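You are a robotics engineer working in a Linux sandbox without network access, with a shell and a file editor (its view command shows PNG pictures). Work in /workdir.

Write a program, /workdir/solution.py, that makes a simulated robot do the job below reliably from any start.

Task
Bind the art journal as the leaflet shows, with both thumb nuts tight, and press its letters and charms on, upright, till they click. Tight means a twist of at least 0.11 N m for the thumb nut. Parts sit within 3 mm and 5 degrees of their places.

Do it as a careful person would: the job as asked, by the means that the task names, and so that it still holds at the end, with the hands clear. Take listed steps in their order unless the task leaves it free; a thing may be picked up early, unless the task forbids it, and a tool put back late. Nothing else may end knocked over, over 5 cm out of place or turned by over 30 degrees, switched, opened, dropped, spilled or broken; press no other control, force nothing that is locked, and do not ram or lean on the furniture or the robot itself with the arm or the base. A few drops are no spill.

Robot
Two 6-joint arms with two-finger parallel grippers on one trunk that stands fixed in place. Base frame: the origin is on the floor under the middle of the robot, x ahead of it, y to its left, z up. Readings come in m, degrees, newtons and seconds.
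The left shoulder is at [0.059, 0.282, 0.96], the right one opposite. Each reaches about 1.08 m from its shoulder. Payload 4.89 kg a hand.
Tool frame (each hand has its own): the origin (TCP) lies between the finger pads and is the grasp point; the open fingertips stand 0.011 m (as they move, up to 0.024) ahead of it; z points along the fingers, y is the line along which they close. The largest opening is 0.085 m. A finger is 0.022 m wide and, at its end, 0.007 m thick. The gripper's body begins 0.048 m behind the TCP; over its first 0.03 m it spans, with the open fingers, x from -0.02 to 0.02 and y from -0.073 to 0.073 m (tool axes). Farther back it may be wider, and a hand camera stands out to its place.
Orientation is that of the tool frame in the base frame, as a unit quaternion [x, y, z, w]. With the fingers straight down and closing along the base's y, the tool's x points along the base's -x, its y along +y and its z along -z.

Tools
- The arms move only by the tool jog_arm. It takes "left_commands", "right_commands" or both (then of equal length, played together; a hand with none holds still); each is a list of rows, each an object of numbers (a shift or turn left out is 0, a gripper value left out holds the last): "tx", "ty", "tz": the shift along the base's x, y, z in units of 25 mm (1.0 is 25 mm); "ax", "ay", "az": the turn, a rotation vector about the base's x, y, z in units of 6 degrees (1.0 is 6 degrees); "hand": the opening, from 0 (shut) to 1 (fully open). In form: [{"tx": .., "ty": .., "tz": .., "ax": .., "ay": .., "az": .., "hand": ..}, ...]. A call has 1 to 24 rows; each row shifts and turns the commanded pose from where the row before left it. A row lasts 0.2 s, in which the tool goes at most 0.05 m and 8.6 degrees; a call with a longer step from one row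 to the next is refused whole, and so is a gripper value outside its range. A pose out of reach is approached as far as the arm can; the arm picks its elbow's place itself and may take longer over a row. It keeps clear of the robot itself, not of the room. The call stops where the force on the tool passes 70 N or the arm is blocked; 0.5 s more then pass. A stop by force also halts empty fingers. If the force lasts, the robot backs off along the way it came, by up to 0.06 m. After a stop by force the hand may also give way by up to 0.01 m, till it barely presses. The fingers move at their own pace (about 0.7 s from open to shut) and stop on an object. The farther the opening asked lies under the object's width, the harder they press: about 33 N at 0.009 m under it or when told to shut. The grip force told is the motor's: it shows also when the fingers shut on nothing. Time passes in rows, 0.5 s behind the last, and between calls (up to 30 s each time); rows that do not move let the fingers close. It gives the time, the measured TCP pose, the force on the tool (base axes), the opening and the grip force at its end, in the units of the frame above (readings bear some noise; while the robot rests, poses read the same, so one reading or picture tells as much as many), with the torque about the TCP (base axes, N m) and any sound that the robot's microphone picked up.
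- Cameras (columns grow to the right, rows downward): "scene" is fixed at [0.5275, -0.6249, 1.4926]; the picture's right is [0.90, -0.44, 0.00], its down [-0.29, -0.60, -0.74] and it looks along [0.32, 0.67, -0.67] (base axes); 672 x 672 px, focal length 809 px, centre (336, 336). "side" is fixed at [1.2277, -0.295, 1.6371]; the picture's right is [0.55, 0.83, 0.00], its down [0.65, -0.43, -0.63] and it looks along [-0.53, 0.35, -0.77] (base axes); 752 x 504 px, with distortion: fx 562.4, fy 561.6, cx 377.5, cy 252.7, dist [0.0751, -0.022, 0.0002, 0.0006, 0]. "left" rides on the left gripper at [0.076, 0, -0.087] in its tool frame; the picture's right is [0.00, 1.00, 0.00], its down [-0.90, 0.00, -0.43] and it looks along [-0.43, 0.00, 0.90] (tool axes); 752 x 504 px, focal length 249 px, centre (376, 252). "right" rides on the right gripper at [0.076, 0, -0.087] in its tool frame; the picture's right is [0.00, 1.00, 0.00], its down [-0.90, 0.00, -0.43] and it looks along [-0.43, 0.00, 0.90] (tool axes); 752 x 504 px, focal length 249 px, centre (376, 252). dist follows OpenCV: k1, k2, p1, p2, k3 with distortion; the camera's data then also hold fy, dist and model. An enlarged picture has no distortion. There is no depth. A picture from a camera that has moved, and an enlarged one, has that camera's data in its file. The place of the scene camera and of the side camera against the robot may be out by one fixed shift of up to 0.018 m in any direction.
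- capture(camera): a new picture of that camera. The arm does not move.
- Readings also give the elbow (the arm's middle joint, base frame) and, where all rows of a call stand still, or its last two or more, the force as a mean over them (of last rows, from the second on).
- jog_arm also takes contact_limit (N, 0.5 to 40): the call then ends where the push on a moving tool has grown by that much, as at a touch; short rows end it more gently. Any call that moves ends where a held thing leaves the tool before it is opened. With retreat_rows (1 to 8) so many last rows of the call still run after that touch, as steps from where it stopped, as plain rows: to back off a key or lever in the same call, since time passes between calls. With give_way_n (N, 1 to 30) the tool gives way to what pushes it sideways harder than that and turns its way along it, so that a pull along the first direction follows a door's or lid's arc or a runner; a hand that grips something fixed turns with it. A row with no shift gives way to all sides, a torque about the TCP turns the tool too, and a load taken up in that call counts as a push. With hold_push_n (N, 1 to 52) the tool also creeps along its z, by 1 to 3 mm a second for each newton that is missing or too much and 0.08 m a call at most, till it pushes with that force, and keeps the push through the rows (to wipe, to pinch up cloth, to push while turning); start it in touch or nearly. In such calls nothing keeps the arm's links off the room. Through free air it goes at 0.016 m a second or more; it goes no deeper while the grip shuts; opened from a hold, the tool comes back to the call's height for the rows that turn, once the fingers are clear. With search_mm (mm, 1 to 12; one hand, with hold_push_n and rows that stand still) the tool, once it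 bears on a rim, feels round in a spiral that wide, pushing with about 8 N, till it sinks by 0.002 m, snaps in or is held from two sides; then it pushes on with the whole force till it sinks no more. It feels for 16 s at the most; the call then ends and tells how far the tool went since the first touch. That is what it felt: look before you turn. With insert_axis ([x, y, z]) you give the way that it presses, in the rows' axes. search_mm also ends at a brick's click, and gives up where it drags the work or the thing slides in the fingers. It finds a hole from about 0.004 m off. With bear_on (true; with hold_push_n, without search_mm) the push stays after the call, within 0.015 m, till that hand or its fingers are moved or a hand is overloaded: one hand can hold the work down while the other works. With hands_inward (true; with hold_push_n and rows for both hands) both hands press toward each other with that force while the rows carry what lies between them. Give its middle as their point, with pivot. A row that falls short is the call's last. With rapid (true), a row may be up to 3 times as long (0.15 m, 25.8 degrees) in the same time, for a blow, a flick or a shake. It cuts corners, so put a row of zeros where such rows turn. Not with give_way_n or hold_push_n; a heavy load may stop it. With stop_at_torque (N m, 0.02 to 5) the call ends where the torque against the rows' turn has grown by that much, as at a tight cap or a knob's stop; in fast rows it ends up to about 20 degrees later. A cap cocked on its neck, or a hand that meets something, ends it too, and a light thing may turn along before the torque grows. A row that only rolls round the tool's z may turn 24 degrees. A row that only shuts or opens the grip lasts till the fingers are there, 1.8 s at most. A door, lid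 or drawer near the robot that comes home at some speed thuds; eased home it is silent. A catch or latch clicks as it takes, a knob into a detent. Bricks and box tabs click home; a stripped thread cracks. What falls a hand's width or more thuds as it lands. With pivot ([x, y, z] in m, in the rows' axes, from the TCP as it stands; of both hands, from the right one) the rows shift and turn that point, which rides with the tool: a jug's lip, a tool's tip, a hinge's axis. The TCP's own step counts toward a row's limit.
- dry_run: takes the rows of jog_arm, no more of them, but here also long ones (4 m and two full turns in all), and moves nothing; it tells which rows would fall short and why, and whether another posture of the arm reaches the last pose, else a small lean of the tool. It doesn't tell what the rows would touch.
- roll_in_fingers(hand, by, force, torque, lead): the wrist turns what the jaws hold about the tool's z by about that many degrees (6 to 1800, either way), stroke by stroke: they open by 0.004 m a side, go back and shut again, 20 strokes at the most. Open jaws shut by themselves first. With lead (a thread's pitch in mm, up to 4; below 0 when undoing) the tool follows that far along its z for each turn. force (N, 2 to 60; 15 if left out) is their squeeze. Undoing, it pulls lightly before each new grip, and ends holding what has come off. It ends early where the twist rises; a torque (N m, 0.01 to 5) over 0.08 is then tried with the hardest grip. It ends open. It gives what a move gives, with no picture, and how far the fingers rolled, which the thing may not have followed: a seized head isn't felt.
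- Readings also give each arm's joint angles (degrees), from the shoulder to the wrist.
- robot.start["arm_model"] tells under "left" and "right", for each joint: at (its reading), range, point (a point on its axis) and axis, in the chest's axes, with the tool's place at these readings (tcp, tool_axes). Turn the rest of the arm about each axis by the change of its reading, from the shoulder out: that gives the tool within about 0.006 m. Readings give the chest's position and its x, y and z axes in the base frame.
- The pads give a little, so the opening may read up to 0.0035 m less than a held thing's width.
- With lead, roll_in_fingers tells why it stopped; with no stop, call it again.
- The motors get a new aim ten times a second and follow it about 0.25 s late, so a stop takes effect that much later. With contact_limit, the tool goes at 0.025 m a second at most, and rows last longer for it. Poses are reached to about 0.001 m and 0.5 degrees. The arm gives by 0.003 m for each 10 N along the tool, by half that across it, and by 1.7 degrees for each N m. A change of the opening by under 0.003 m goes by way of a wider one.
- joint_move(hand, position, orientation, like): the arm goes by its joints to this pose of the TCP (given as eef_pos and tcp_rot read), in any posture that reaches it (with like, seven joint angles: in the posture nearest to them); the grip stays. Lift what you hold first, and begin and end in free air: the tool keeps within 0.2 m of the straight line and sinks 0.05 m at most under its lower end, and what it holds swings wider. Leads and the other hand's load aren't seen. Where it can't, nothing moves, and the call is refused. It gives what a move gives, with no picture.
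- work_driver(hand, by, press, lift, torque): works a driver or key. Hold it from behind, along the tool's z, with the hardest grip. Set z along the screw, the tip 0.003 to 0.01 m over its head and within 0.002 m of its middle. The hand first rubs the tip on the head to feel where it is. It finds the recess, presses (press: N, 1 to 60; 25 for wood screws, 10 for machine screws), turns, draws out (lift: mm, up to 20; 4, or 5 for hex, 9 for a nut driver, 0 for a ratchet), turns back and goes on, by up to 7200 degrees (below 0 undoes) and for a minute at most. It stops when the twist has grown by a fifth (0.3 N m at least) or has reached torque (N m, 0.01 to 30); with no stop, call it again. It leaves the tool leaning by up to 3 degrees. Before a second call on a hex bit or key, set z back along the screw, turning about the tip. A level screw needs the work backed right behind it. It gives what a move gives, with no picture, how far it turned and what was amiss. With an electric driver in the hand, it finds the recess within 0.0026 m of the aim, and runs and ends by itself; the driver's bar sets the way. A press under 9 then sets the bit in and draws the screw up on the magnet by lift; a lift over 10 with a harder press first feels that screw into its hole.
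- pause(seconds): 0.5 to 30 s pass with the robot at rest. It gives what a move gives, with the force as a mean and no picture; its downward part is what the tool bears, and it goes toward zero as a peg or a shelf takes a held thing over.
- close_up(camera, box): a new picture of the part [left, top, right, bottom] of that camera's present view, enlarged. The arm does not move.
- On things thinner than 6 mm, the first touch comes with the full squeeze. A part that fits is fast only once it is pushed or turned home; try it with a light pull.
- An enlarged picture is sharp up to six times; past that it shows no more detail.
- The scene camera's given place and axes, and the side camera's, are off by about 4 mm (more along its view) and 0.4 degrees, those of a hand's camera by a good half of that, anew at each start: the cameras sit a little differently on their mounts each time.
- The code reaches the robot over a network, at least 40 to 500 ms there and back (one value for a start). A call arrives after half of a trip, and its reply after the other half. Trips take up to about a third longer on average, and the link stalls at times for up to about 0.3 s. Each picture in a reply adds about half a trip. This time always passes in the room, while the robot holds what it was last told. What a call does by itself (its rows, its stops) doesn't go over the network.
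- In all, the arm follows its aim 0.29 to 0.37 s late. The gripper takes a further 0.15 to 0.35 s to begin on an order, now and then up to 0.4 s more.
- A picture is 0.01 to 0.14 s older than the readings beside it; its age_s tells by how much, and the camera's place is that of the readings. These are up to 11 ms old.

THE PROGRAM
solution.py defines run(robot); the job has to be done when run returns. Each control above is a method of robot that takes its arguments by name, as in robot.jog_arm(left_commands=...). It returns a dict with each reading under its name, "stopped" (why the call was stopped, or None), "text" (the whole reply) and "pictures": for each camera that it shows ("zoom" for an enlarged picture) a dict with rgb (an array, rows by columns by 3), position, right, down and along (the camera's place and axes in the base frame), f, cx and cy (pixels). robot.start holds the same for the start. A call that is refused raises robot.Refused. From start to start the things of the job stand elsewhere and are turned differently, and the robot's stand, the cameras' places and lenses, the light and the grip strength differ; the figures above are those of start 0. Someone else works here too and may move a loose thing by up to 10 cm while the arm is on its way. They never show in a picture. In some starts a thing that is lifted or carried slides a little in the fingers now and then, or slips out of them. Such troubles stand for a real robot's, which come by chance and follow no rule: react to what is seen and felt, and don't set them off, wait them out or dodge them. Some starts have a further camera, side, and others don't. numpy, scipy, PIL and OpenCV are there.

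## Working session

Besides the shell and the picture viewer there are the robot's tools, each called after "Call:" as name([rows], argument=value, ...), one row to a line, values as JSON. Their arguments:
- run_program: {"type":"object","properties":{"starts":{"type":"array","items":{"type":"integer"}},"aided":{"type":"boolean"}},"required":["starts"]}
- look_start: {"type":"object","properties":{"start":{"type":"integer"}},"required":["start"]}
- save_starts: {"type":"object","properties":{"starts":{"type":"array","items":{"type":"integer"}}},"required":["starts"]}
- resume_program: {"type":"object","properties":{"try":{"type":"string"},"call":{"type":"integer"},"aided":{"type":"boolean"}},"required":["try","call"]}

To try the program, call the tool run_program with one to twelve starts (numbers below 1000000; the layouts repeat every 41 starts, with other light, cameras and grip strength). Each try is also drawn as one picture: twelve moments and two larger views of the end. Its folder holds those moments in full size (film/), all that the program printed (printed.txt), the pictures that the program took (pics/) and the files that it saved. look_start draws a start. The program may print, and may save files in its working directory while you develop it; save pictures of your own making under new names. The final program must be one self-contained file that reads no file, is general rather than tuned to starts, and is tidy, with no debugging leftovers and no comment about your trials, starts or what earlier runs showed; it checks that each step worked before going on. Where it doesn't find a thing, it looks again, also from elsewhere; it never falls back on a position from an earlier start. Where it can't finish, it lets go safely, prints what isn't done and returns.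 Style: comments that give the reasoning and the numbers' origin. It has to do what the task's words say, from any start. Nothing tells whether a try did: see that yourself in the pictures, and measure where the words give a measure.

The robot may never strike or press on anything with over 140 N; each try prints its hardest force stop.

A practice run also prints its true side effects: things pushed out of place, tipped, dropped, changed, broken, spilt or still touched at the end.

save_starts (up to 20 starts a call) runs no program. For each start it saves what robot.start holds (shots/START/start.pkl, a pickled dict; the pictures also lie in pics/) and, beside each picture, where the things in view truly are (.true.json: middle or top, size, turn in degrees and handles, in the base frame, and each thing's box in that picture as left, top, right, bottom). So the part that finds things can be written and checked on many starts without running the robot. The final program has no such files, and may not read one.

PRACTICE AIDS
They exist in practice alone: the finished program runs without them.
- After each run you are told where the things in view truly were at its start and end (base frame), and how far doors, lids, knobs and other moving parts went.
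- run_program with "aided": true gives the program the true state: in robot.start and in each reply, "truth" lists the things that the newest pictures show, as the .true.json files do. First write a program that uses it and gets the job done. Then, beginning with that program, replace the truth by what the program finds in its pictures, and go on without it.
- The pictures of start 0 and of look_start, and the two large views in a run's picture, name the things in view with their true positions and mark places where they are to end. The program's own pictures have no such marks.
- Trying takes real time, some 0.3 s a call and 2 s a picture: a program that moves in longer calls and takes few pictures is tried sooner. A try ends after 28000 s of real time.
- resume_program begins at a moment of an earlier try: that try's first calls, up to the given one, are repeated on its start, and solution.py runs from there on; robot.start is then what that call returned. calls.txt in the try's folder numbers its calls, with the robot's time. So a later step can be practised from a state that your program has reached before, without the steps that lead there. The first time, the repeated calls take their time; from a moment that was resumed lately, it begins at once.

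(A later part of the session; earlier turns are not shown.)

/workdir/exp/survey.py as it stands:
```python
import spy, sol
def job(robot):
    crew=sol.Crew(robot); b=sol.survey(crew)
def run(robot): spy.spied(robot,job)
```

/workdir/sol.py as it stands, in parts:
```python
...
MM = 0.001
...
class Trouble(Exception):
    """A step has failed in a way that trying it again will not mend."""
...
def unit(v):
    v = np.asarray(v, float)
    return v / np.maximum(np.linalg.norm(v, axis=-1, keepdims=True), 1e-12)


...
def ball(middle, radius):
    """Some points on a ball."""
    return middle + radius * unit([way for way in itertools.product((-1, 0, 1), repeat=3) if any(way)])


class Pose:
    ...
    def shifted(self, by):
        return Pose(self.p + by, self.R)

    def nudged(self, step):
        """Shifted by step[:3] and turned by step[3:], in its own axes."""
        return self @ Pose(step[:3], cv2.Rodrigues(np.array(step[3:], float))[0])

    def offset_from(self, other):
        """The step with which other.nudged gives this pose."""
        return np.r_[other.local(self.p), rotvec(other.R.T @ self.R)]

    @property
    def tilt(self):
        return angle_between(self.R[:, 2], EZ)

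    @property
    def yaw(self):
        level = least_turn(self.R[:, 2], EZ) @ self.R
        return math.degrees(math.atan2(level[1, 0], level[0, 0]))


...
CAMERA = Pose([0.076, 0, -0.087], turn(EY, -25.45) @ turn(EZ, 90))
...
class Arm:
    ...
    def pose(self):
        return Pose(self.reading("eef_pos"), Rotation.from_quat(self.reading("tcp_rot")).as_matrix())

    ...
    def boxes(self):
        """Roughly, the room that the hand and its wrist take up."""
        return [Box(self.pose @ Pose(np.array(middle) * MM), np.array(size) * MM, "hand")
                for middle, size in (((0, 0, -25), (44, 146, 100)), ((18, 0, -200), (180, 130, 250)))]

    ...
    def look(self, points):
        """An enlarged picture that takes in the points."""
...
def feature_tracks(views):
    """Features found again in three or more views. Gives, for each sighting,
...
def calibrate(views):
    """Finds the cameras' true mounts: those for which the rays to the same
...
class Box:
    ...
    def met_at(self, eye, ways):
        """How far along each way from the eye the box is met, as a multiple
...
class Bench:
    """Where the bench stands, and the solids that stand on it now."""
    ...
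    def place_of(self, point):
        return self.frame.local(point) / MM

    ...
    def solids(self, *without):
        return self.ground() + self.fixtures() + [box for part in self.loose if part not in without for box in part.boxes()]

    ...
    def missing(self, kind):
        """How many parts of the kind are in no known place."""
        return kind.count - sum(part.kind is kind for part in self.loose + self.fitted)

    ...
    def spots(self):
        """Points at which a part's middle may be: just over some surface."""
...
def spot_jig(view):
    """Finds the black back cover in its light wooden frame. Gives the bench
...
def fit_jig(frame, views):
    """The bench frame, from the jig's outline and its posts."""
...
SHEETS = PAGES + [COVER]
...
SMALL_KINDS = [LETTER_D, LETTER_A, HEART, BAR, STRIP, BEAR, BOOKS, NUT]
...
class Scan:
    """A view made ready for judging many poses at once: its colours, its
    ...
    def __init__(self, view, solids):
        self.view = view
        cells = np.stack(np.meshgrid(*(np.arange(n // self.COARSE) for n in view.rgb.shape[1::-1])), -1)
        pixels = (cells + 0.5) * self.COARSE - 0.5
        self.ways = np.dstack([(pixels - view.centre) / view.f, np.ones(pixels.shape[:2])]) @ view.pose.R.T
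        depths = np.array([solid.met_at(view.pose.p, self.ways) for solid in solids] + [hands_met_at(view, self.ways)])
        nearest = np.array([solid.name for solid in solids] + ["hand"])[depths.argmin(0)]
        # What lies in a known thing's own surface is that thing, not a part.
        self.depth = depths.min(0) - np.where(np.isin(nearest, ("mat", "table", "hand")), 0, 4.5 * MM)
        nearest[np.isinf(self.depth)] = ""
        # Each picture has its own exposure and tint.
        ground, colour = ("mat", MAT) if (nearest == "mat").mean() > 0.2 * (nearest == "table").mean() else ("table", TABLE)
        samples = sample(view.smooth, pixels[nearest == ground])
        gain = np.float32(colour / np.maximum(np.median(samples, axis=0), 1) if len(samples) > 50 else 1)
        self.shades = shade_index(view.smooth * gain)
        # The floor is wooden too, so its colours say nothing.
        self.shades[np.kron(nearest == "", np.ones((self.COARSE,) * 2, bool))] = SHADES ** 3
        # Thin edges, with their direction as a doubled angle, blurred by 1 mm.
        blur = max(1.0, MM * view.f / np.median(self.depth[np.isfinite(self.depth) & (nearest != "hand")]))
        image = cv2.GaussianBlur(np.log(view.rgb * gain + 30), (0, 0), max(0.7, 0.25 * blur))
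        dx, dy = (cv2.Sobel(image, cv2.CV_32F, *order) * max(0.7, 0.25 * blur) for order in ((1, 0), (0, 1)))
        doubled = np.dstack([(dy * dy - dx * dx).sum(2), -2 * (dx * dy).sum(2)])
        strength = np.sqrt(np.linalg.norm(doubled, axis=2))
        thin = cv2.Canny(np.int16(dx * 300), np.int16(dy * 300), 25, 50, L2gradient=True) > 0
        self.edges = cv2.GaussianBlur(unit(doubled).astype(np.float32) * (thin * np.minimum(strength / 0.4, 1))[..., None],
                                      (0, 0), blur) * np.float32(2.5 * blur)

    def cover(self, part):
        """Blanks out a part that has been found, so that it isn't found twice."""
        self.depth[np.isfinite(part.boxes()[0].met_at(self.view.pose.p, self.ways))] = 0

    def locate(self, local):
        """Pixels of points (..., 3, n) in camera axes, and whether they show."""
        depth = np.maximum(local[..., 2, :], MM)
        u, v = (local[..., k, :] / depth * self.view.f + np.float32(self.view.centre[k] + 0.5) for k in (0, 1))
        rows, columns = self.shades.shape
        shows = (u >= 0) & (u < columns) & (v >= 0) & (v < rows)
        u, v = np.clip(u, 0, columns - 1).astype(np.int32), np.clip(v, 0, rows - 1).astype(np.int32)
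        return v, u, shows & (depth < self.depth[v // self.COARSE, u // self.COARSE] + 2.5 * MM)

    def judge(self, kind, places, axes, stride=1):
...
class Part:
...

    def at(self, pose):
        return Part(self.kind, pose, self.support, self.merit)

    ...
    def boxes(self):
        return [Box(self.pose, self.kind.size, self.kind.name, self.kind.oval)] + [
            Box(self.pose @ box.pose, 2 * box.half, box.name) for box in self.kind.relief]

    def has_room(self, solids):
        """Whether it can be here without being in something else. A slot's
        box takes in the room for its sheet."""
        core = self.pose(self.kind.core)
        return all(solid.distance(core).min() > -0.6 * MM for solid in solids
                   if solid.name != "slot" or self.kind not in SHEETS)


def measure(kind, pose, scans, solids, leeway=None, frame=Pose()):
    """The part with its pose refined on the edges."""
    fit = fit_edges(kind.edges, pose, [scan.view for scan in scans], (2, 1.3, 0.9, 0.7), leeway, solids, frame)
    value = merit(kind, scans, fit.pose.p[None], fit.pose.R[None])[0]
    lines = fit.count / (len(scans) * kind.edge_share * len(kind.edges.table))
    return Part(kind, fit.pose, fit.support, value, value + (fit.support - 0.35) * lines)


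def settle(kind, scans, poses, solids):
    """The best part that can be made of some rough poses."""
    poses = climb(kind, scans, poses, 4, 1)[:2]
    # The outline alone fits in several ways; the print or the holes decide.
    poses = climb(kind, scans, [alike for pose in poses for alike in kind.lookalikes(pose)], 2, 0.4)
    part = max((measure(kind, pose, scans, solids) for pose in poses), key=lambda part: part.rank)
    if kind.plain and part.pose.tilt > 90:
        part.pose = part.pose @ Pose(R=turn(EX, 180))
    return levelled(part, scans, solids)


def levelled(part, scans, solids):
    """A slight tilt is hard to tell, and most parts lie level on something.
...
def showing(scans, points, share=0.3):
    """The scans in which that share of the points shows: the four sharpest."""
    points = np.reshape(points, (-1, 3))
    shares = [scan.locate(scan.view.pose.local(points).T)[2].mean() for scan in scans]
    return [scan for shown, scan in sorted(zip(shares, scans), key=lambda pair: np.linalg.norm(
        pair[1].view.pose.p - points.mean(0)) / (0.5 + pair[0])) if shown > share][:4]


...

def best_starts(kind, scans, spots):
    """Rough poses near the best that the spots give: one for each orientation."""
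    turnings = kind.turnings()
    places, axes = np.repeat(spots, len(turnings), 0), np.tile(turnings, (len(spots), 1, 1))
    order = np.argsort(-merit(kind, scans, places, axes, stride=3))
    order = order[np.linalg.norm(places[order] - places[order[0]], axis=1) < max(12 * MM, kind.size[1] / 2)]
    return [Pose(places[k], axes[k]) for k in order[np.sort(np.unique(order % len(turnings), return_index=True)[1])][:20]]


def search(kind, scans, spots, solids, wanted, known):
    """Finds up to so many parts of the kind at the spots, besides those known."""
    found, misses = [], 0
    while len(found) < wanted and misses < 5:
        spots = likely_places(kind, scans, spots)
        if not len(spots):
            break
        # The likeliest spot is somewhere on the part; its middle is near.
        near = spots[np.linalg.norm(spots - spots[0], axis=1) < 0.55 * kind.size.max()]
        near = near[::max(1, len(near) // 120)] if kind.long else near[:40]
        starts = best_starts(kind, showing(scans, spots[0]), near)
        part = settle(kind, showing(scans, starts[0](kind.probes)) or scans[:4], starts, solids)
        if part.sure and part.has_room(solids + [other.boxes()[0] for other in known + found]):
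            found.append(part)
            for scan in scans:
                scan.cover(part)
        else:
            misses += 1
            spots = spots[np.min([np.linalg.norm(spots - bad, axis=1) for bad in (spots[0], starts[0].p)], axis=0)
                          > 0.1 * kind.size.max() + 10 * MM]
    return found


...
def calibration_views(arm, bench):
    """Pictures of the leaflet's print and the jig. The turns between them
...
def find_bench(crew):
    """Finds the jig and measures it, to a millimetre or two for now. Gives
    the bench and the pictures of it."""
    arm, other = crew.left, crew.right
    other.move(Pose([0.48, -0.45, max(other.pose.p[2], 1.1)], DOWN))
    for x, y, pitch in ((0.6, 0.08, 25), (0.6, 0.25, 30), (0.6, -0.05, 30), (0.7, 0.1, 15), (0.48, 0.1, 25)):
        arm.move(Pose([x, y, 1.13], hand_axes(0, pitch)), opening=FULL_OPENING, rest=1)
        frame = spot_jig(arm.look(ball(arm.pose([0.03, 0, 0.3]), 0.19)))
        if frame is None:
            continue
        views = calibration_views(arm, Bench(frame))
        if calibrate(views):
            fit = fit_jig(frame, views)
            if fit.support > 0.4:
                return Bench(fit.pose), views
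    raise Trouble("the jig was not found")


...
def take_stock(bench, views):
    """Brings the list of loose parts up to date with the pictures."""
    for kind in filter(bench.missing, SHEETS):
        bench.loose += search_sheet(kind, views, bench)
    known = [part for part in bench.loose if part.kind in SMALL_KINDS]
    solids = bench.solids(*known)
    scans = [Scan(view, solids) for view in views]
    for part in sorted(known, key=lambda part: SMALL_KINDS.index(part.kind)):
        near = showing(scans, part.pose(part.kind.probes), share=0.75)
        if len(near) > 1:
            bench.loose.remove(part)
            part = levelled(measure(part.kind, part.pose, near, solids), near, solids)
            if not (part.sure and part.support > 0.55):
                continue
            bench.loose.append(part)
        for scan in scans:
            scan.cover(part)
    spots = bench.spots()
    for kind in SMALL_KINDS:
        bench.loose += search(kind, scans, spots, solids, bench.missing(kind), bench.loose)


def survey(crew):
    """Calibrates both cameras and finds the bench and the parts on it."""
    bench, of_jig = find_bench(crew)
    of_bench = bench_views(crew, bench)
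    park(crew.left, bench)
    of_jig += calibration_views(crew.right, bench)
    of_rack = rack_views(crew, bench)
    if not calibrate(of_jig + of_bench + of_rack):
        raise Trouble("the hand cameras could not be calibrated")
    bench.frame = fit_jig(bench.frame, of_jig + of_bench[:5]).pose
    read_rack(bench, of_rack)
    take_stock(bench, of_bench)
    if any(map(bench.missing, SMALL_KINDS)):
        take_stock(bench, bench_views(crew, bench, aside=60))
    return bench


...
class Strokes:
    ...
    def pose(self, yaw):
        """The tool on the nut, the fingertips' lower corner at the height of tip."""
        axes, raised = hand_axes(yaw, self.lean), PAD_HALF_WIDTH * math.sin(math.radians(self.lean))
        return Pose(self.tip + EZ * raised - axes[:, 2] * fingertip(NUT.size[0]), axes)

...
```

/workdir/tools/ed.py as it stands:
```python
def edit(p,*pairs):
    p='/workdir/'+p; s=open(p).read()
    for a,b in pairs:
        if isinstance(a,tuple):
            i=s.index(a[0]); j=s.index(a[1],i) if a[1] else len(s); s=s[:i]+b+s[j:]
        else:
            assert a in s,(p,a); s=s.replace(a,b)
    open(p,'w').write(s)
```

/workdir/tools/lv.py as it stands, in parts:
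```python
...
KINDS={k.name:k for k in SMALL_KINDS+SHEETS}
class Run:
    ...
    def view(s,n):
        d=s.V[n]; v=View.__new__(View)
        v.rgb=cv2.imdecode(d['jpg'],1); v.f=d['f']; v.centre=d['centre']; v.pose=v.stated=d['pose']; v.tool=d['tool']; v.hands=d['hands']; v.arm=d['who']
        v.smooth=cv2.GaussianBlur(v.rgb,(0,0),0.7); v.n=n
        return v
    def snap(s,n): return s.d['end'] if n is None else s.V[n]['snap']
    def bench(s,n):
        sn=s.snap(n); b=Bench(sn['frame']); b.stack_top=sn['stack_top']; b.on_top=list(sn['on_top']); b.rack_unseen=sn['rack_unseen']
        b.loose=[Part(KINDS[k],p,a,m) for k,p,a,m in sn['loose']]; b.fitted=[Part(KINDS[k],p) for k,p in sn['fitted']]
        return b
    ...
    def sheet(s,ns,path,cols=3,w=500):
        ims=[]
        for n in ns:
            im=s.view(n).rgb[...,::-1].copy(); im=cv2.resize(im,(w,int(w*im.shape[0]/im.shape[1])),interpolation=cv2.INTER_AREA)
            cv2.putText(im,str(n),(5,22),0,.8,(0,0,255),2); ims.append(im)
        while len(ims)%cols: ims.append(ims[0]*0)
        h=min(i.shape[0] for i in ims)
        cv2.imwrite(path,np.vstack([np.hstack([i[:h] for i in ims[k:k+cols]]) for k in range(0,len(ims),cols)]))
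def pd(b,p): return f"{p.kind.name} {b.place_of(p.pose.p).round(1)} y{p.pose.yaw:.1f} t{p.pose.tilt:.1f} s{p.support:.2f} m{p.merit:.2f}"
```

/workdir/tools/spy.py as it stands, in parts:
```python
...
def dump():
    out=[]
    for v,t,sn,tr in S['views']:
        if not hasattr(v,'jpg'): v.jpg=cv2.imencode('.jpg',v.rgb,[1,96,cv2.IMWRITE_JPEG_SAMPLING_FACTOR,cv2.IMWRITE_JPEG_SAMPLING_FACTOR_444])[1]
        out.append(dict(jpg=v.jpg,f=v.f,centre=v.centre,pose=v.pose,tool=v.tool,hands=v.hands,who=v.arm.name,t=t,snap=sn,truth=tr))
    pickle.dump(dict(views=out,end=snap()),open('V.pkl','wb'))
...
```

View /tmp/a.png

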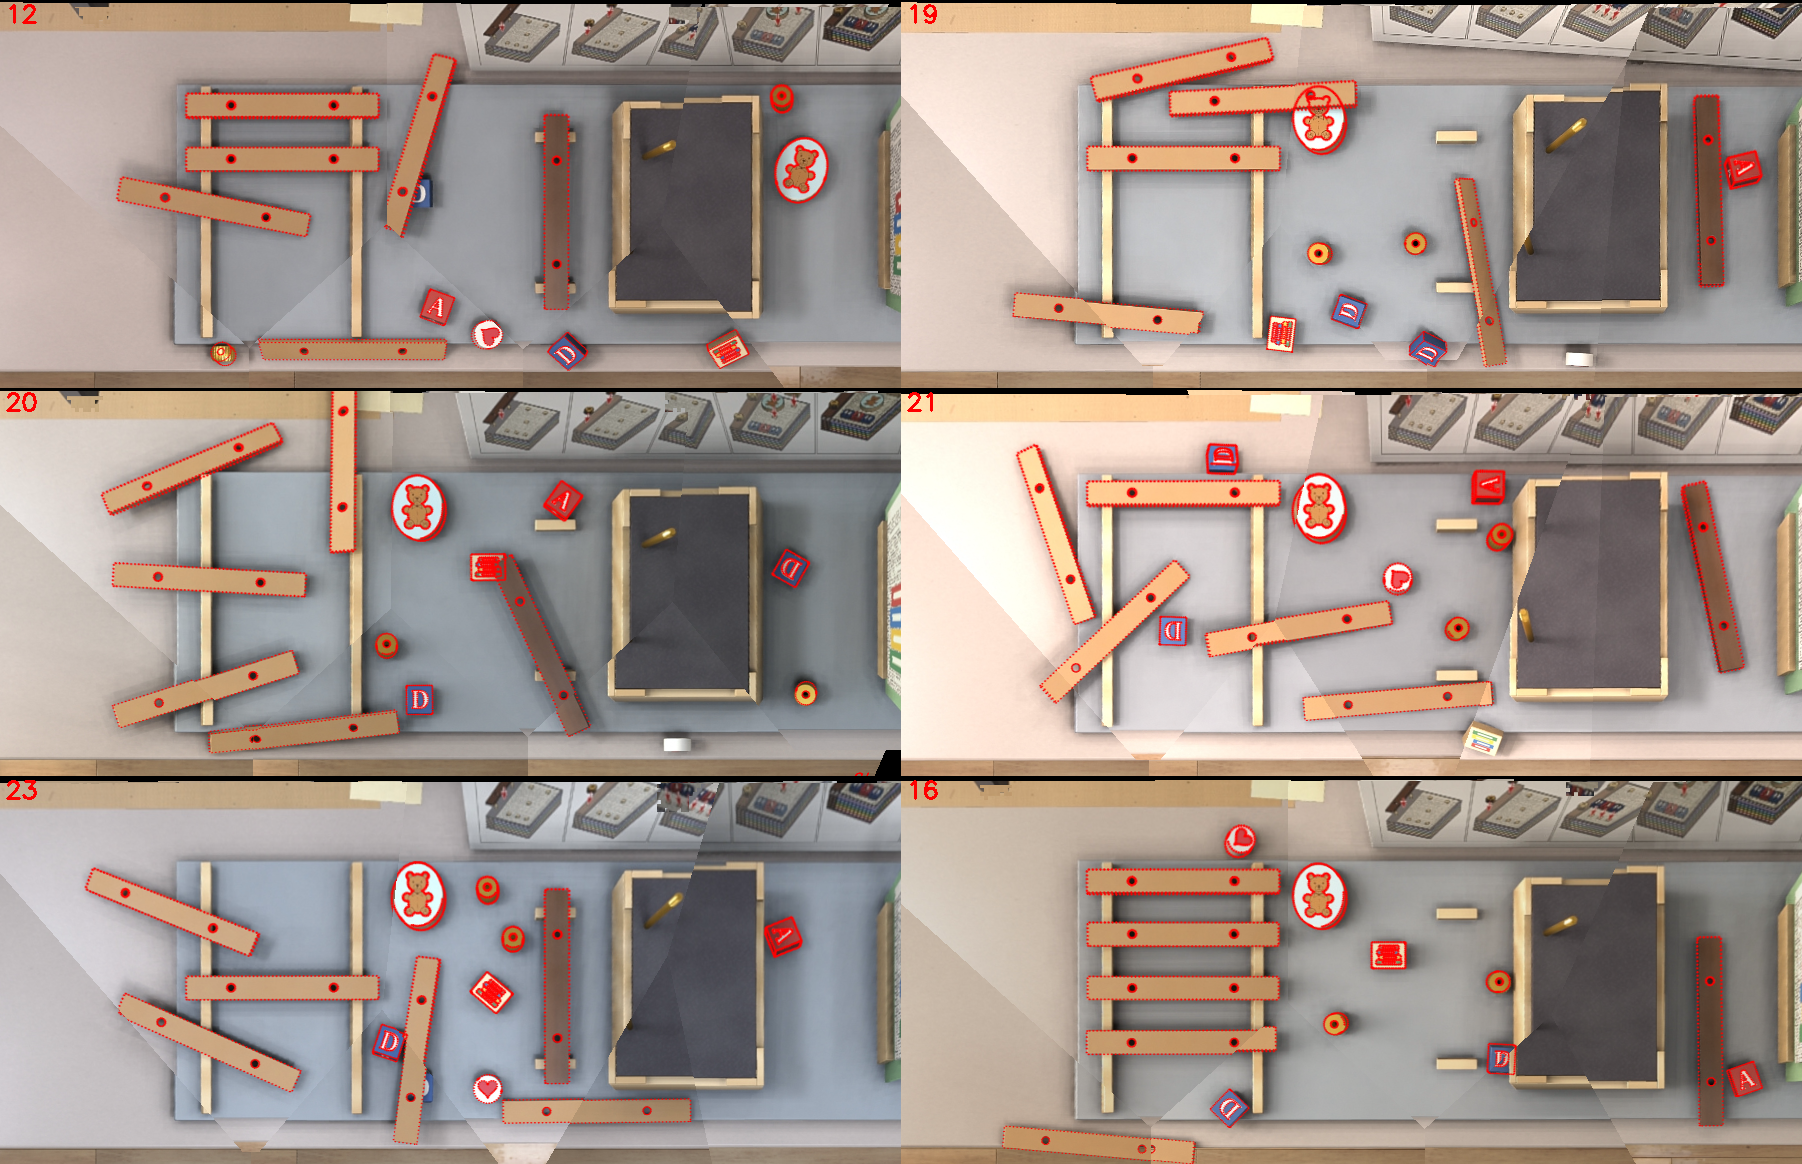

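```bash
cd /workdir && cat > /tmp/t1.py <<'E'
import sys; sys.path[:0]=['/workdir','/workdir/tools']
import lv, plan, cv2, numpy as np, sol
from sol import *
def trial(s,n0,name):
    r=lv.Run(f'020_start{s}'); b=r.bench(None); k=lv.KINDS[name]
    views=[r.view(n) for n in range(n0,n0+8)]
    if s in (16,15): b.loose=[p for p in b.loose if p.kind is not k or (s==15 and b.place_of(p.pose.p)[0]<100)]
    known=[p for p in b.loose if p.kind in SMALL_KINDS]; solids=b.solids(*known); scans=[Scan(v,solids) for v in views]
    for p in known:
        for sc in scans: sc.cover(p)
    st=sol.settle
    def settle(kind,sc,poses,so):
        p=st(kind,sc,poses,so); print('  ',s,b.place_of(poses[0].p).round(),'->',lv.pd(b,p),[x.view.n for x in sc],p.has_room(so+[o.boxes()[0] for o in b.loose])); return p
    sol.settle=settle; search(k,scans,b.spots(),solids,b.missing(k),b.loose); sol.settle=st
for a in ((16,7,'books charm'),(21,12,'books charm'),(19,21,'heart charm'),(20,7,'heart charm'),(12,7,'letter D'),(23,7,'letter D'),(15,21,'spacer strip')): print(a); trial(*a)
E
python3 /tmp/t1.py; python3 - <<'E'
import sys; sys.path[:0]=['/workdir','/workdir/tools']
import lv
r=lv.Run('020_start15'); r.sheet([0,1,2,7,8,14,15,16,17],'/tmp/a.png',w=420)
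for s in (15,18,19,21):
    r=lv.Run(f'020_start{s}'); print(s,[(n,round(d['t'])) for n,d in enumerate(r.V[:21])])
E
```

```text
(16, 7, 'books charm')
   16 [-1. 65. 12.] -> books charm [ 8.2 64.9 35. ] y-45.5 t74.8 s0.47 m0.11 [11] True
   16 [ 9. 60. 30.] -> books charm [ 2.9 56.  23.8] y103.0 t68.6 s0.27 m0.35 [11, 10, 12, 9] False
   16 [-6. 60. 24.] -> books charm [-21.3  54.2  26.4] y-90.0 t0.0 s0.28 m0.18 [11, 12] False
   16 [64. 60. 30.] -> books charm [67.8 48.6 27.5] y-90.0 t0.0 s0.36 m0.39 [7, 11, 10, 12] False
   16 [164. 295.  -6.] -> books charm [162.2 308.7  -4.2] y-173.5 t120.7 s0.23 m0.31 [13, 11, 12, 10] False
(21, 12, 'books charm')
   21 [59. 60. 30.] -> books charm [67.2 54.8  2.9] y-103.1 t107.8 s0.35 m0.11 [12, 16, 15, 17] False
   21 [34. 60. 18.] -> books charm [29.8 55.1  7.9] y100.4 t98.5 s0.30 m0.28 [16, 17, 15] False
   21 [64. 60.  6.] -> books charm [67.1 55.   4.4] y80.3 t104.8 s0.30 m0.26 [12, 16, 15, 17] False
   21 [159. 290.  -0.] -> books charm [164.7 277.  -16.3] y6.6 t170.7 s0.42 m0.25 [18, 17, 16, 15] False
   21 [-111.   85.    6.] -> books charm [-110.3   84.5    2.9] y-22.7 t31.0 s0.84 m0.42 [15, 16, 17] True
(19, 21, 'heart charm')
   19 [  44. -115.   12.] -> heart charm [  42.5 -116.1    6.8] y99.7 t46.3 s0.31 m0.29 [23, 24] False
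   19 [  34. -135.    6.] -> heart charm [  29.6 -129.1   11.4] y-91.6 t67.4 s0.25 m0.24 [23, 24] False
   19 [  14. -105.   18.] -> heart charm [  17.7 -118.5   24.8] y-53.0 t101.6 s0.38 m0.40 [24, 23] True
   19 [  49. -130.    6.] -> heart charm [  39.  -122.8    5.9] y94.2 t61.1 s0.39 m0.17 [23, 24] False
   19 [  34. -110.    6.] -> heart charm [ 34.4 -96.1  13.3] y-164.2 t64.4 s0.23 m0.27 [23, 24] False
(20, 7, 'heart charm')
   20 [74. 90.  6.] -> heart charm [75.8 91.4  3.1] y-7.0 t67.0 s0.31 m0.49 [7, 11, 12] False
   20 [89. 95. 12.] -> heart charm [83.2 93.7 -4. ] y-64.0 t19.6 s0.32 m0.41 [11, 10, 12, 9] False
   20 [64. 95. 12.] -> heart charm [75.7 93.9  7.2] y7.4 t79.4 s0.40 m0.23 [11, 9, 12] False
   20 [ 89. 110.  12.] -> heart charm [ 81.5 105.    4.9] y142.5 t66.8 s0.35 m0.41 [11, 10, 12, 9] False
   20 [-11. 575.  -6.] -> heart charm [ -4.7 584.8 -15.9] y50.2 t176.7 s0.00 m0.28 [14, 13] False
(12, 7, 'letter D')
   12 [ 14. 215.   6.] -> letter D [ 15.1 215.2   5. ] y-0.6 t0.0 s0.52 m0.50 [11, 12, 10, 13] True
(23, 7, 'letter D')
   23 [-81. 210.  12.] -> letter D [-79.8 215.9   8.6] y-2.3 t19.1 s0.34 m0.48 [12, 11, 13, 10] False
   23 [-36. 245.  12.] -> letter D [-44.  238.9   5. ] y-17.6 t0.0 s0.82 m0.25 [11, 12, 13] False
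   23 [-51. 230.   6.] -> letter D [-48.9 213.    6.9] y-49.6 t109.8 s0.37 m0.14 [7, 8, 9, 10] False
   23 [-46. 250.  18.] -> letter D [-44.2 237.7  11.1] y165.0 t31.4 s0.44 m0.22 [11, 12, 13] False
   23 [-71. 205.   6.] -> letter D [-79.8 215.1   5. ] y-1.3 t0.0 s0.37 m0.53 [11, 12, 10, 13] True
(15, 21, 'spacer strip')
   15 [169. 300.  -6.] -> spacer strip [103.9 282.4   4.9] y16.0 t18.0 s0.77 m0.66 [27, 26, 24, 28] True
   15 [119. 385.  -6.] -> spacer strip [113.5 402.4 -17.6] y101.7 t77.1 s0.72 m0.89 [27, 28, 26, 25] False
   15 [154. 350.   6.] -> spacer strip [157.5 382.7  -0.7] y90.3 t27.9 s0.37 m0.42 [27, 25, 28, 26] True
   15 [109. 410.   0.] -> spacer strip [113.5 404.4 -18.4] y101.4 t77.7 s0.67 m0.87 [27, 28, 26, 25] False
   15 [124. 355.  -6.] -> spacer strip [116.5 399.4 -11.3] y101.6 t37.3 s0.54 m0.58 [27, 28, 26, 25] False
   15 [159. 470.  -6.] -> spacer strip [156.7 385.5   0.4] y90.1 t24.1 s0.39 m0.43 [27, 28, 26] True
15 [(0, 4), (1, 8), (2, 12), (3, 15), (4, 17), (5, 20), (6, 23), (7, 28), (8, 33), (9, 36), (10, 39), (11, 41), (12, 44), (13, 47), (14, 52), (15, 57), (16, 60), (17, 63), (18, 65), (19, 68), (20, 72)]
18 [(0, 4), (1, 9), (2, 12), (3, 15), (4, 17), (5, 19), (6, 23), (7, 28), (8, 32), (9, 35), (10, 37), (11, 39), (12, 44), (13, 46), (14, 49), (15, 50), (16, 53), (17, 55), (18, 57), (19, 59), (20, 67)]
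19 [(0, 4), (1, 8), (2, 11), (3, 14), (4, 17), (5, 20), (6, 23), (7, 28), (8, 33), (9, 36), (10, 39), (11, 42), (12, 45), (13, 48), (14, 52), (15, 56), (16, 60), (17, 63), (18, 65), (19, 68), (20, 72)]
21 [(0, 4), (1, 8), (2, 11), (3, 13), (4, 16), (5, 17), (6, 22), (7, 26), (8, 30), (9, 32), (10, 34), (11, 36), (12, 41), (13, 44), (14, 46), (15, 48), (16, 50), (17, 51), (18, 53), (19, 56), (20, 62)]
```

View /tmp/a.png

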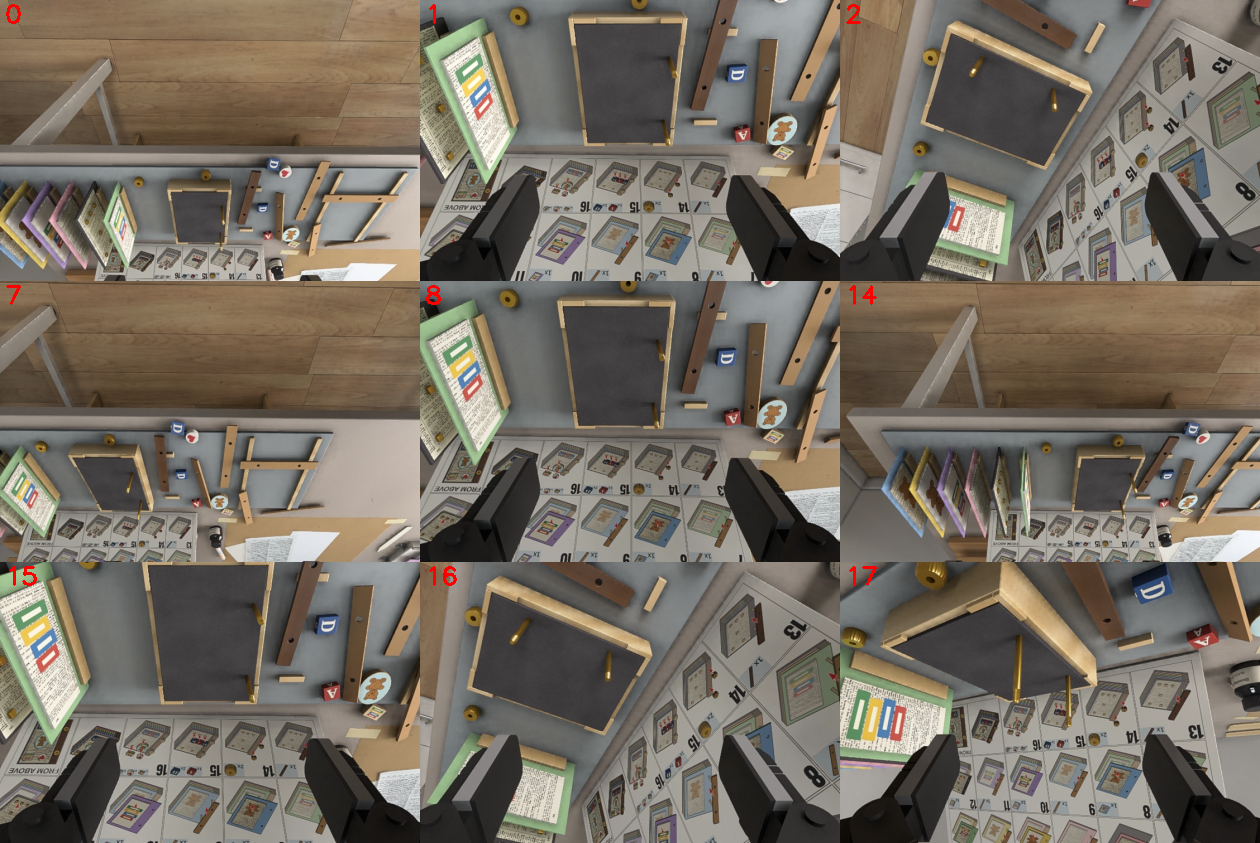

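```bash
cd /workdir && cat > /tmp/t2.py <<'E'
import sys; sys.path[:0]=['/workdir','/workdir/tools']
import lv, plan, cv2, numpy as np, sol
from sol import *
class A: pass
for s,sets in ((15,[(0,7),(7,14),(14,21)]),(18,[(0,6),(6,12)]),(19,[(0,7),(7,14),(14,21)]),(21,[(0,6),(6,12)]),(12,[(0,7)]),(14,[(0,7)]),(17,[(0,7)]),(23,[(0,7)])):
    r=lv.Run(f'020_start{s}'); b=r.bench(None)
    for a0,a1 in sets:
        arm=A(); arm.mount=CAMERA; vs=[r.view(n) for n in range(a0,a1)]
        for v in vs: v.arm=arm; v.pose=v.tool@CAMERA
        fr=spot_jig(vs[0]); o,_,_=feature_tracks(vs[1:]); ok=calibrate(vs[1:]); f=fit_jig(fr,vs[1:])
        print(s,a0,'spot',b.place_of(fr.p).round(),round(fr.yaw),'tracks',len(o),ok,'mount err',(arm.mount.offset_from(r.snap(None)['mounts']['left'])[:3]*1000).round(1),'fit',b.place_of(f.pose.p).round(1),round(f.pose.yaw,1),round(f.support,2))
E
python3 /tmp/t2.py
```

```text
15 0 spot [-21.   3.  17.] 0 tracks 1298 True mount err [0.  0.3 0.4] fit [-2.3  4.7  3.2] 0.0 0.37
15 7 spot [-1.  1. -3.] 0 tracks 1431 True mount err [0.2 0.  1.2] fit [ 0.6 -0.1 -0.8] -0.1 0.69
15 14 spot [-1.  2. -3.] 0 tracks 1235 True mount err [ 0.1 -0.1  1.1] fit [ 0.5  0.1 -0.5] -0.0 0.65
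18 0 spot [-21.   6.  17.] 0 tracks 859 True mount err [-0.1  0.5  0.1] fit [-2.7  4.3  3.5] 0.1 0.39
18 6 spot [-25.  19.  17.] 0 tracks 812 True mount err [-0.5 -0.4  1. ] fit [-21.8  13.   23.8] -2.8 0.19
19 0 spot [-14.   7.  17.] 0 tracks 916 True mount err [0.  0.4 2.9] fit [-1.2  3.3  3.2] 2.3 0.31
19 7 spot [-20.  20.  17.] 0 tracks 930 True mount err [-0.2 -0.  -0. ] fit [-10.4   9.7  12.5] -2.9 0.21
19 14 spot [-17.   0.  17.] 0 tracks 879 True mount err [ 0.1 -0.2  1.4] fit [-2.8  3.6  2.7] 1.0 0.31
21 0 spot [-19.   3.  17.] 0 tracks 1063 True mount err [-0.   0.5  1.3] fit [-4.1  3.6  6.5] 0.3 0.32
21 6 spot [ 5. -6. -3.] 0 tracks 1088 True mount err [-0.2 -0.1  0.7] fit [ 0.2 -0.2 -0.6] 0.1 0.72
12 0 spot [ 2. -2. -3.] 0 tracks 1079 True mount err [0.  0.2 1.5] fit [ 0.4 -0.1 -0.7] -0.0 0.69
14 0 spot [-2.  4. -3.] 0 tracks 1382 True mount err [-0.1  0.1  0.1] fit [-0.  -0.  -0.2] 0.0 0.68
17 0 spot [-14.   4.  17.] 0 tracks 1303 True mount err [-0.3 -0.   0.4] fit [ 0.  -0.2 -0.3] 0.0 0.73
23 0 spot [ 4.  0. -3.] 0 tracks 1395 True mount err [-0.1 -0.   0.7] fit [ 0.2 -0.2 -0.2] 0.1 0.72
```

```bash
cd /workdir && grep -h " bench " runs/020_start*/log.txt | cut -c1-60; python3 - <<'E'
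import sys; sys.path.insert(0,'/workdir/tools')
from ed import edit
edit('src/55_survey.py',
(("        frame = spot_jig(arm.look(","    raise Trouble(\"the jig"),'''        first = arm.look(ball(arm.pose([0.03, 0, 0.3]), 0.19))
        frame = spot_jig(first)
        if frame is None:
            continue
        views = calibration_views(arm, Bench(frame))
        if calibrate(views):
            # One picture tells least about how far off the jig is.
            sight = unit(frame.p - first.pose.p)
            fit = max((fit_jig(frame.shifted(sight * farther * MM), views) for farther in range(-36, 49, 12)),
                      key=lambda fit: fit.support)
            if fit.support > 0.5:
                return Bench(fit.pose), views
'''),
(("    for part in sorted(known, key=lambda part: SMALL_KINDS.index","def survey("),'''    for part in sorted(known, key=lambda part: SMALL_KINDS.index(part.kind)):
        near = showing(scans, part.pose(part.kind.probes), share=0.75)
        if len(near) > 1:
            bench.loose.remove(part)
            part = levelled(measure(part.kind, part.pose, near, bench.solids()), near, bench.solids())
            if not part.plain_to_see:
                continue
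            bench.loose.append(part)
        for scan in scans:
            scan.cover(part)
    spots = bench.spots()
    # A part that lies on its side may show none of its telling colours.
    for ranking, kind in itertools.product((likely_places, odd_places), SMALL_KINDS):
        search(kind, scans, ranking, spots, bench)


'''))
edit('src/48_finder.py',
('''        # Thin edges, with''','''        self.bare = np.isin(nearest, ("mat", "table")) & (cv2.morphologyEx(
            np.uint8(np.unique(nearest, return_inverse=True)[1].reshape(nearest.shape)), cv2.MORPH_GRADIENT, None) == 0)
        # Thin edges, with'''),
('''        self.depth[np.isfinite(part.boxes()[0].met_at(self.view.pose.p, self.ways))] = 0
''','''        self.depth[np.isfinite(part.boxes()[0].met_at(self.view.pose.p, self.ways))] = 0

    def odd(self):
        """The cells in which mat or table should show, but something lighter
        or of another hue does. Shadows are only darker."""
        cells = cv2.resize(self.view.rgb, self.bare.shape[::-1], interpolation=cv2.INTER_AREA)
        off = np.log(cells + 12.0) - np.log(cv2.medianBlur(cells, 31) + 12.0)
        hue = np.linalg.norm(off - off.mean(2, keepdims=True), axis=2)
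        unknown = cv2.erode(np.uint8(self.depth > 0), None) > 0
        return np.float32(self.bare & unknown & ((hue > 0.08) | (off.mean(2) > 0.1)))
'''),
('''    def at(self, pose):''','''    @property
    def plain_to_see(self):
        return self.sure and self.support > 0.6

    def at(self, pose):'''),
('''    part = max((measure(kind, pose, scans, solids) for pose in poses), key=lambda part: part.rank)
''','''    part = max((measure(kind, pose, scans, solids) for pose in poses), key=lambda part: part.rank + part.has_room(solids))
'''),
('''def best_starts(''','''def odd_places(kind, scans, spots):
    """The spots at which two or more pictures show something on the bare
    ground, whatever its colour."""
    total, seen = np.zeros(len(spots)), np.zeros(len(spots))
    for scan in scans:
        local = scan.view.pose.local(spots)
        v, u, shows = scan.locate(local.T)
        if shows.any():
            size = (max(1, round(12 * MM * scan.view.f / np.median(local[shows, 2]) / Scan.COARSE)),) * 2
            total[shows] += cv2.blur(scan.odd(), size)[v[shows] // Scan.COARSE, u[shows] // Scan.COARSE]
            seen += shows
    likely = total / (seen + 1)
    order = np.argsort(-likely)
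    return spots[order[likely[order] > 0.2]]


def best_starts('''),
(("def search(kind",None),'''def search(kind, scans, ranking, spots, bench):
    """Adds to the bench the missing parts of the kind that show at the spots,
    tried in the ranking's order. Dim finds count only if no plain ones come."""
    def accept(part):
        if bench.missing(kind) and part.has_room(bench.solids()):
            bench.loose.append(part)
            for scan in scans:
                scan.cover(part)
            return True
        return False

    misses = []
    while bench.missing(kind) and len(misses) < 10:
        spots = ranking(kind, scans, spots)
        if not len(spots):
            break
        # The likeliest spot is somewhere on the part; its middle is near.
        near = spots[np.linalg.norm(spots - spots[0], axis=1) < 0.55 * kind.size.max()]
        near = near[::max(1, len(near) // 120)] if kind.long else near[:40]
        starts = best_starts(kind, showing(scans, spots[0]), near)
        part = settle(kind, showing(scans, starts[0](kind.probes)) or scans[:4], starts, bench.solids())
        if not (part.plain_to_see and accept(part)):
            misses.append(part)
            spots = spots[np.min([np.linalg.norm(spots - bad, axis=1) for bad in (spots[0], starts[0].p)], axis=0)
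                          > 0.1 * kind.size.max() + 10 * MM]
    for part in sorted(misses, key=lambda part: -part.support - part.merit):
        if part.sure:
            accept(part)
'''))
E
python3 tools/build.py exp/survey.py
cat > tools/ev2.py <<'E'
"""re-run take_stock on a run's first survey; compare with truth"""
import sys,time,pickle,re; sys.path[:0]=['/workdir','/workdir/tools']
import lv, sol, truth, numpy as np, glob
from sol import *
def first_views(name):
    l=next(x for x in open(f'/workdir/runs/{name}/log.txt') if 'stock views' in x); return eval(l.split('views')[1].split('missing')[0])
def ev(name,verbose=False):
    r=lv.Run(name); b=r.bench(None); old=[p for p in b.loose if p.kind in SMALL_KINDS]; b.loose=[p for p in b.loose if p.kind in SHEETS]
    ns=first_views(name); t=time.time(); st=sol.settle; n=[0]
    def settle(kind,sc,poses,so):
        p=st(kind,sc,poses,so); n[0]+=1
        if verbose and (verbose is True or verbose in kind.name): print('   ',b.place_of(poses[0].p).round(),'->',lv.pd(b,p),[x.view.n for x in sc],p.has_room(so))
        return p
    sol.settle=settle; take_stock(b,[r.view(k) for k in ns]); sol.settle=st
    T=[t for k in ns for t in r.V[k]['truth']]; out=[]
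    for p in b.loose[6:]:
        c=[np.linalg.norm(p.pose.p-t['centre']) for t in T if t['name'][:5]==p.kind.name[:5]]; e=min(c)*1000 if c else 0
        o=min([np.linalg.norm(p.pose.p-q.pose.p) for q in old if q.kind is p.kind] or [1])*1000
        if (e>1.8 and (p.kind.plain or e<15)) or p.support<.6 or o>2.5: out.append(lv.pd(b,p)+f' e{e:.1f} o{o:.0f}')
    print(name,f'{time.time()-t:.0f}s',n[0],'missing',[k.name for k in SMALL_KINDS if b.missing(k)],out,flush=True)
    pickle.dump((b.frame,[(p.kind.name,p.pose,p.support,p.merit) for p in b.loose]),open(f"/tmp/w{int(name.split('start')[1])%41}.pkl",'wb'))
if __name__=='__main__':
    a=sys.argv[1:]; vb=a.pop()[1:] or True if a[-1][0]=='-' else False
    for s in a: ev(sorted(glob.glob(f'/workdir/runs/02[0-3]_start{s}'))[-1].split('/')[-1],vb)
E
rm -f /tmp/w*.pkl; export OMP_NUM_THREADS=1; (python3 tools/ev2.py 12 13 14 15 16 17 > /tmp/d1.txt 2>&1 & python3 tools/ev2.py 18 19 20 21 22 23 > /tmp/d2.txt 2>&1; wait); cat /tmp/d1.txt /tmp/d2.txt
```

```text
  116.4 bench [757.9  59.8 788.9] -0.03 ['gre', 'fro', 'pin'
   62.8 bench [708.   10.2 788.9] -0.02 ['gre', 'fro', 'pin'
   61.5 bench [808.1 159.9 788.6] 0.02 ['gre', 'fro', 'pin',
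  158.7 bench [858.   60.  788.9] -0.05 ['gre', 'fro', 'pin'
  114.6 bench [757.8 -40.3 789. ] -0.05 ['gre', 'fro', 'pin'
   62.8 bench [757.8  60.  788.6] 0.0 ['gre', 'fro', 'pin', 
   84.0 bench [908.    9.8 788.9] -0.02 ['gre', 'fro', 'pin'
  167.2 bench [857.9  10.1 789. ] -0.01 ['gre', 'fro', 'pin'
  113.0 bench [708.  110.1 789.1] 0.02 ['gre', 'fro', 'pin',
  127.1 bench [857.9 -40.3 788.9] -0.1 ['gre', 'fro', 'pin',
   71.8 bench [707.8   9.9 788.6] 0.03 ['gre', 'fro', 'pin',
  105.4 bench [857.9  60.  788.7] -0.02 ['gre', 'fro', 'pin'
020_start12 22s 53 missing ['letter D', 'thumb nut'] []
020_start13 10s 17 missing [] []
020_start14 12s 20 missing [] []
020_start15 10s 15 missing [] []
020_start16 17s 35 missing ['books charm'] []
020_start17 9s 14 missing [] []
020_start18 11s 19 missing [] ['spacer strip [-87.  423.8   5.1] y104.5 t10.6 s0.78 m0.76 e0.4 o104']
020_start19 15s 34 missing ['heart charm'] []
020_start20 11s 21 missing [] ['heart charm [-115.5    8.3    1.8] y171.4 t90.5 s0.65 m0.42 e0.0 o1000']
020_start21 15s 26 missing [] ['books charm [-110.3   84.5    2.9] y-22.7 t31.0 s0.84 m0.42 e0.0 o1000']
020_start22 9s 15 missing [] []
020_start23 14s 28 missing ['letter D'] []
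```

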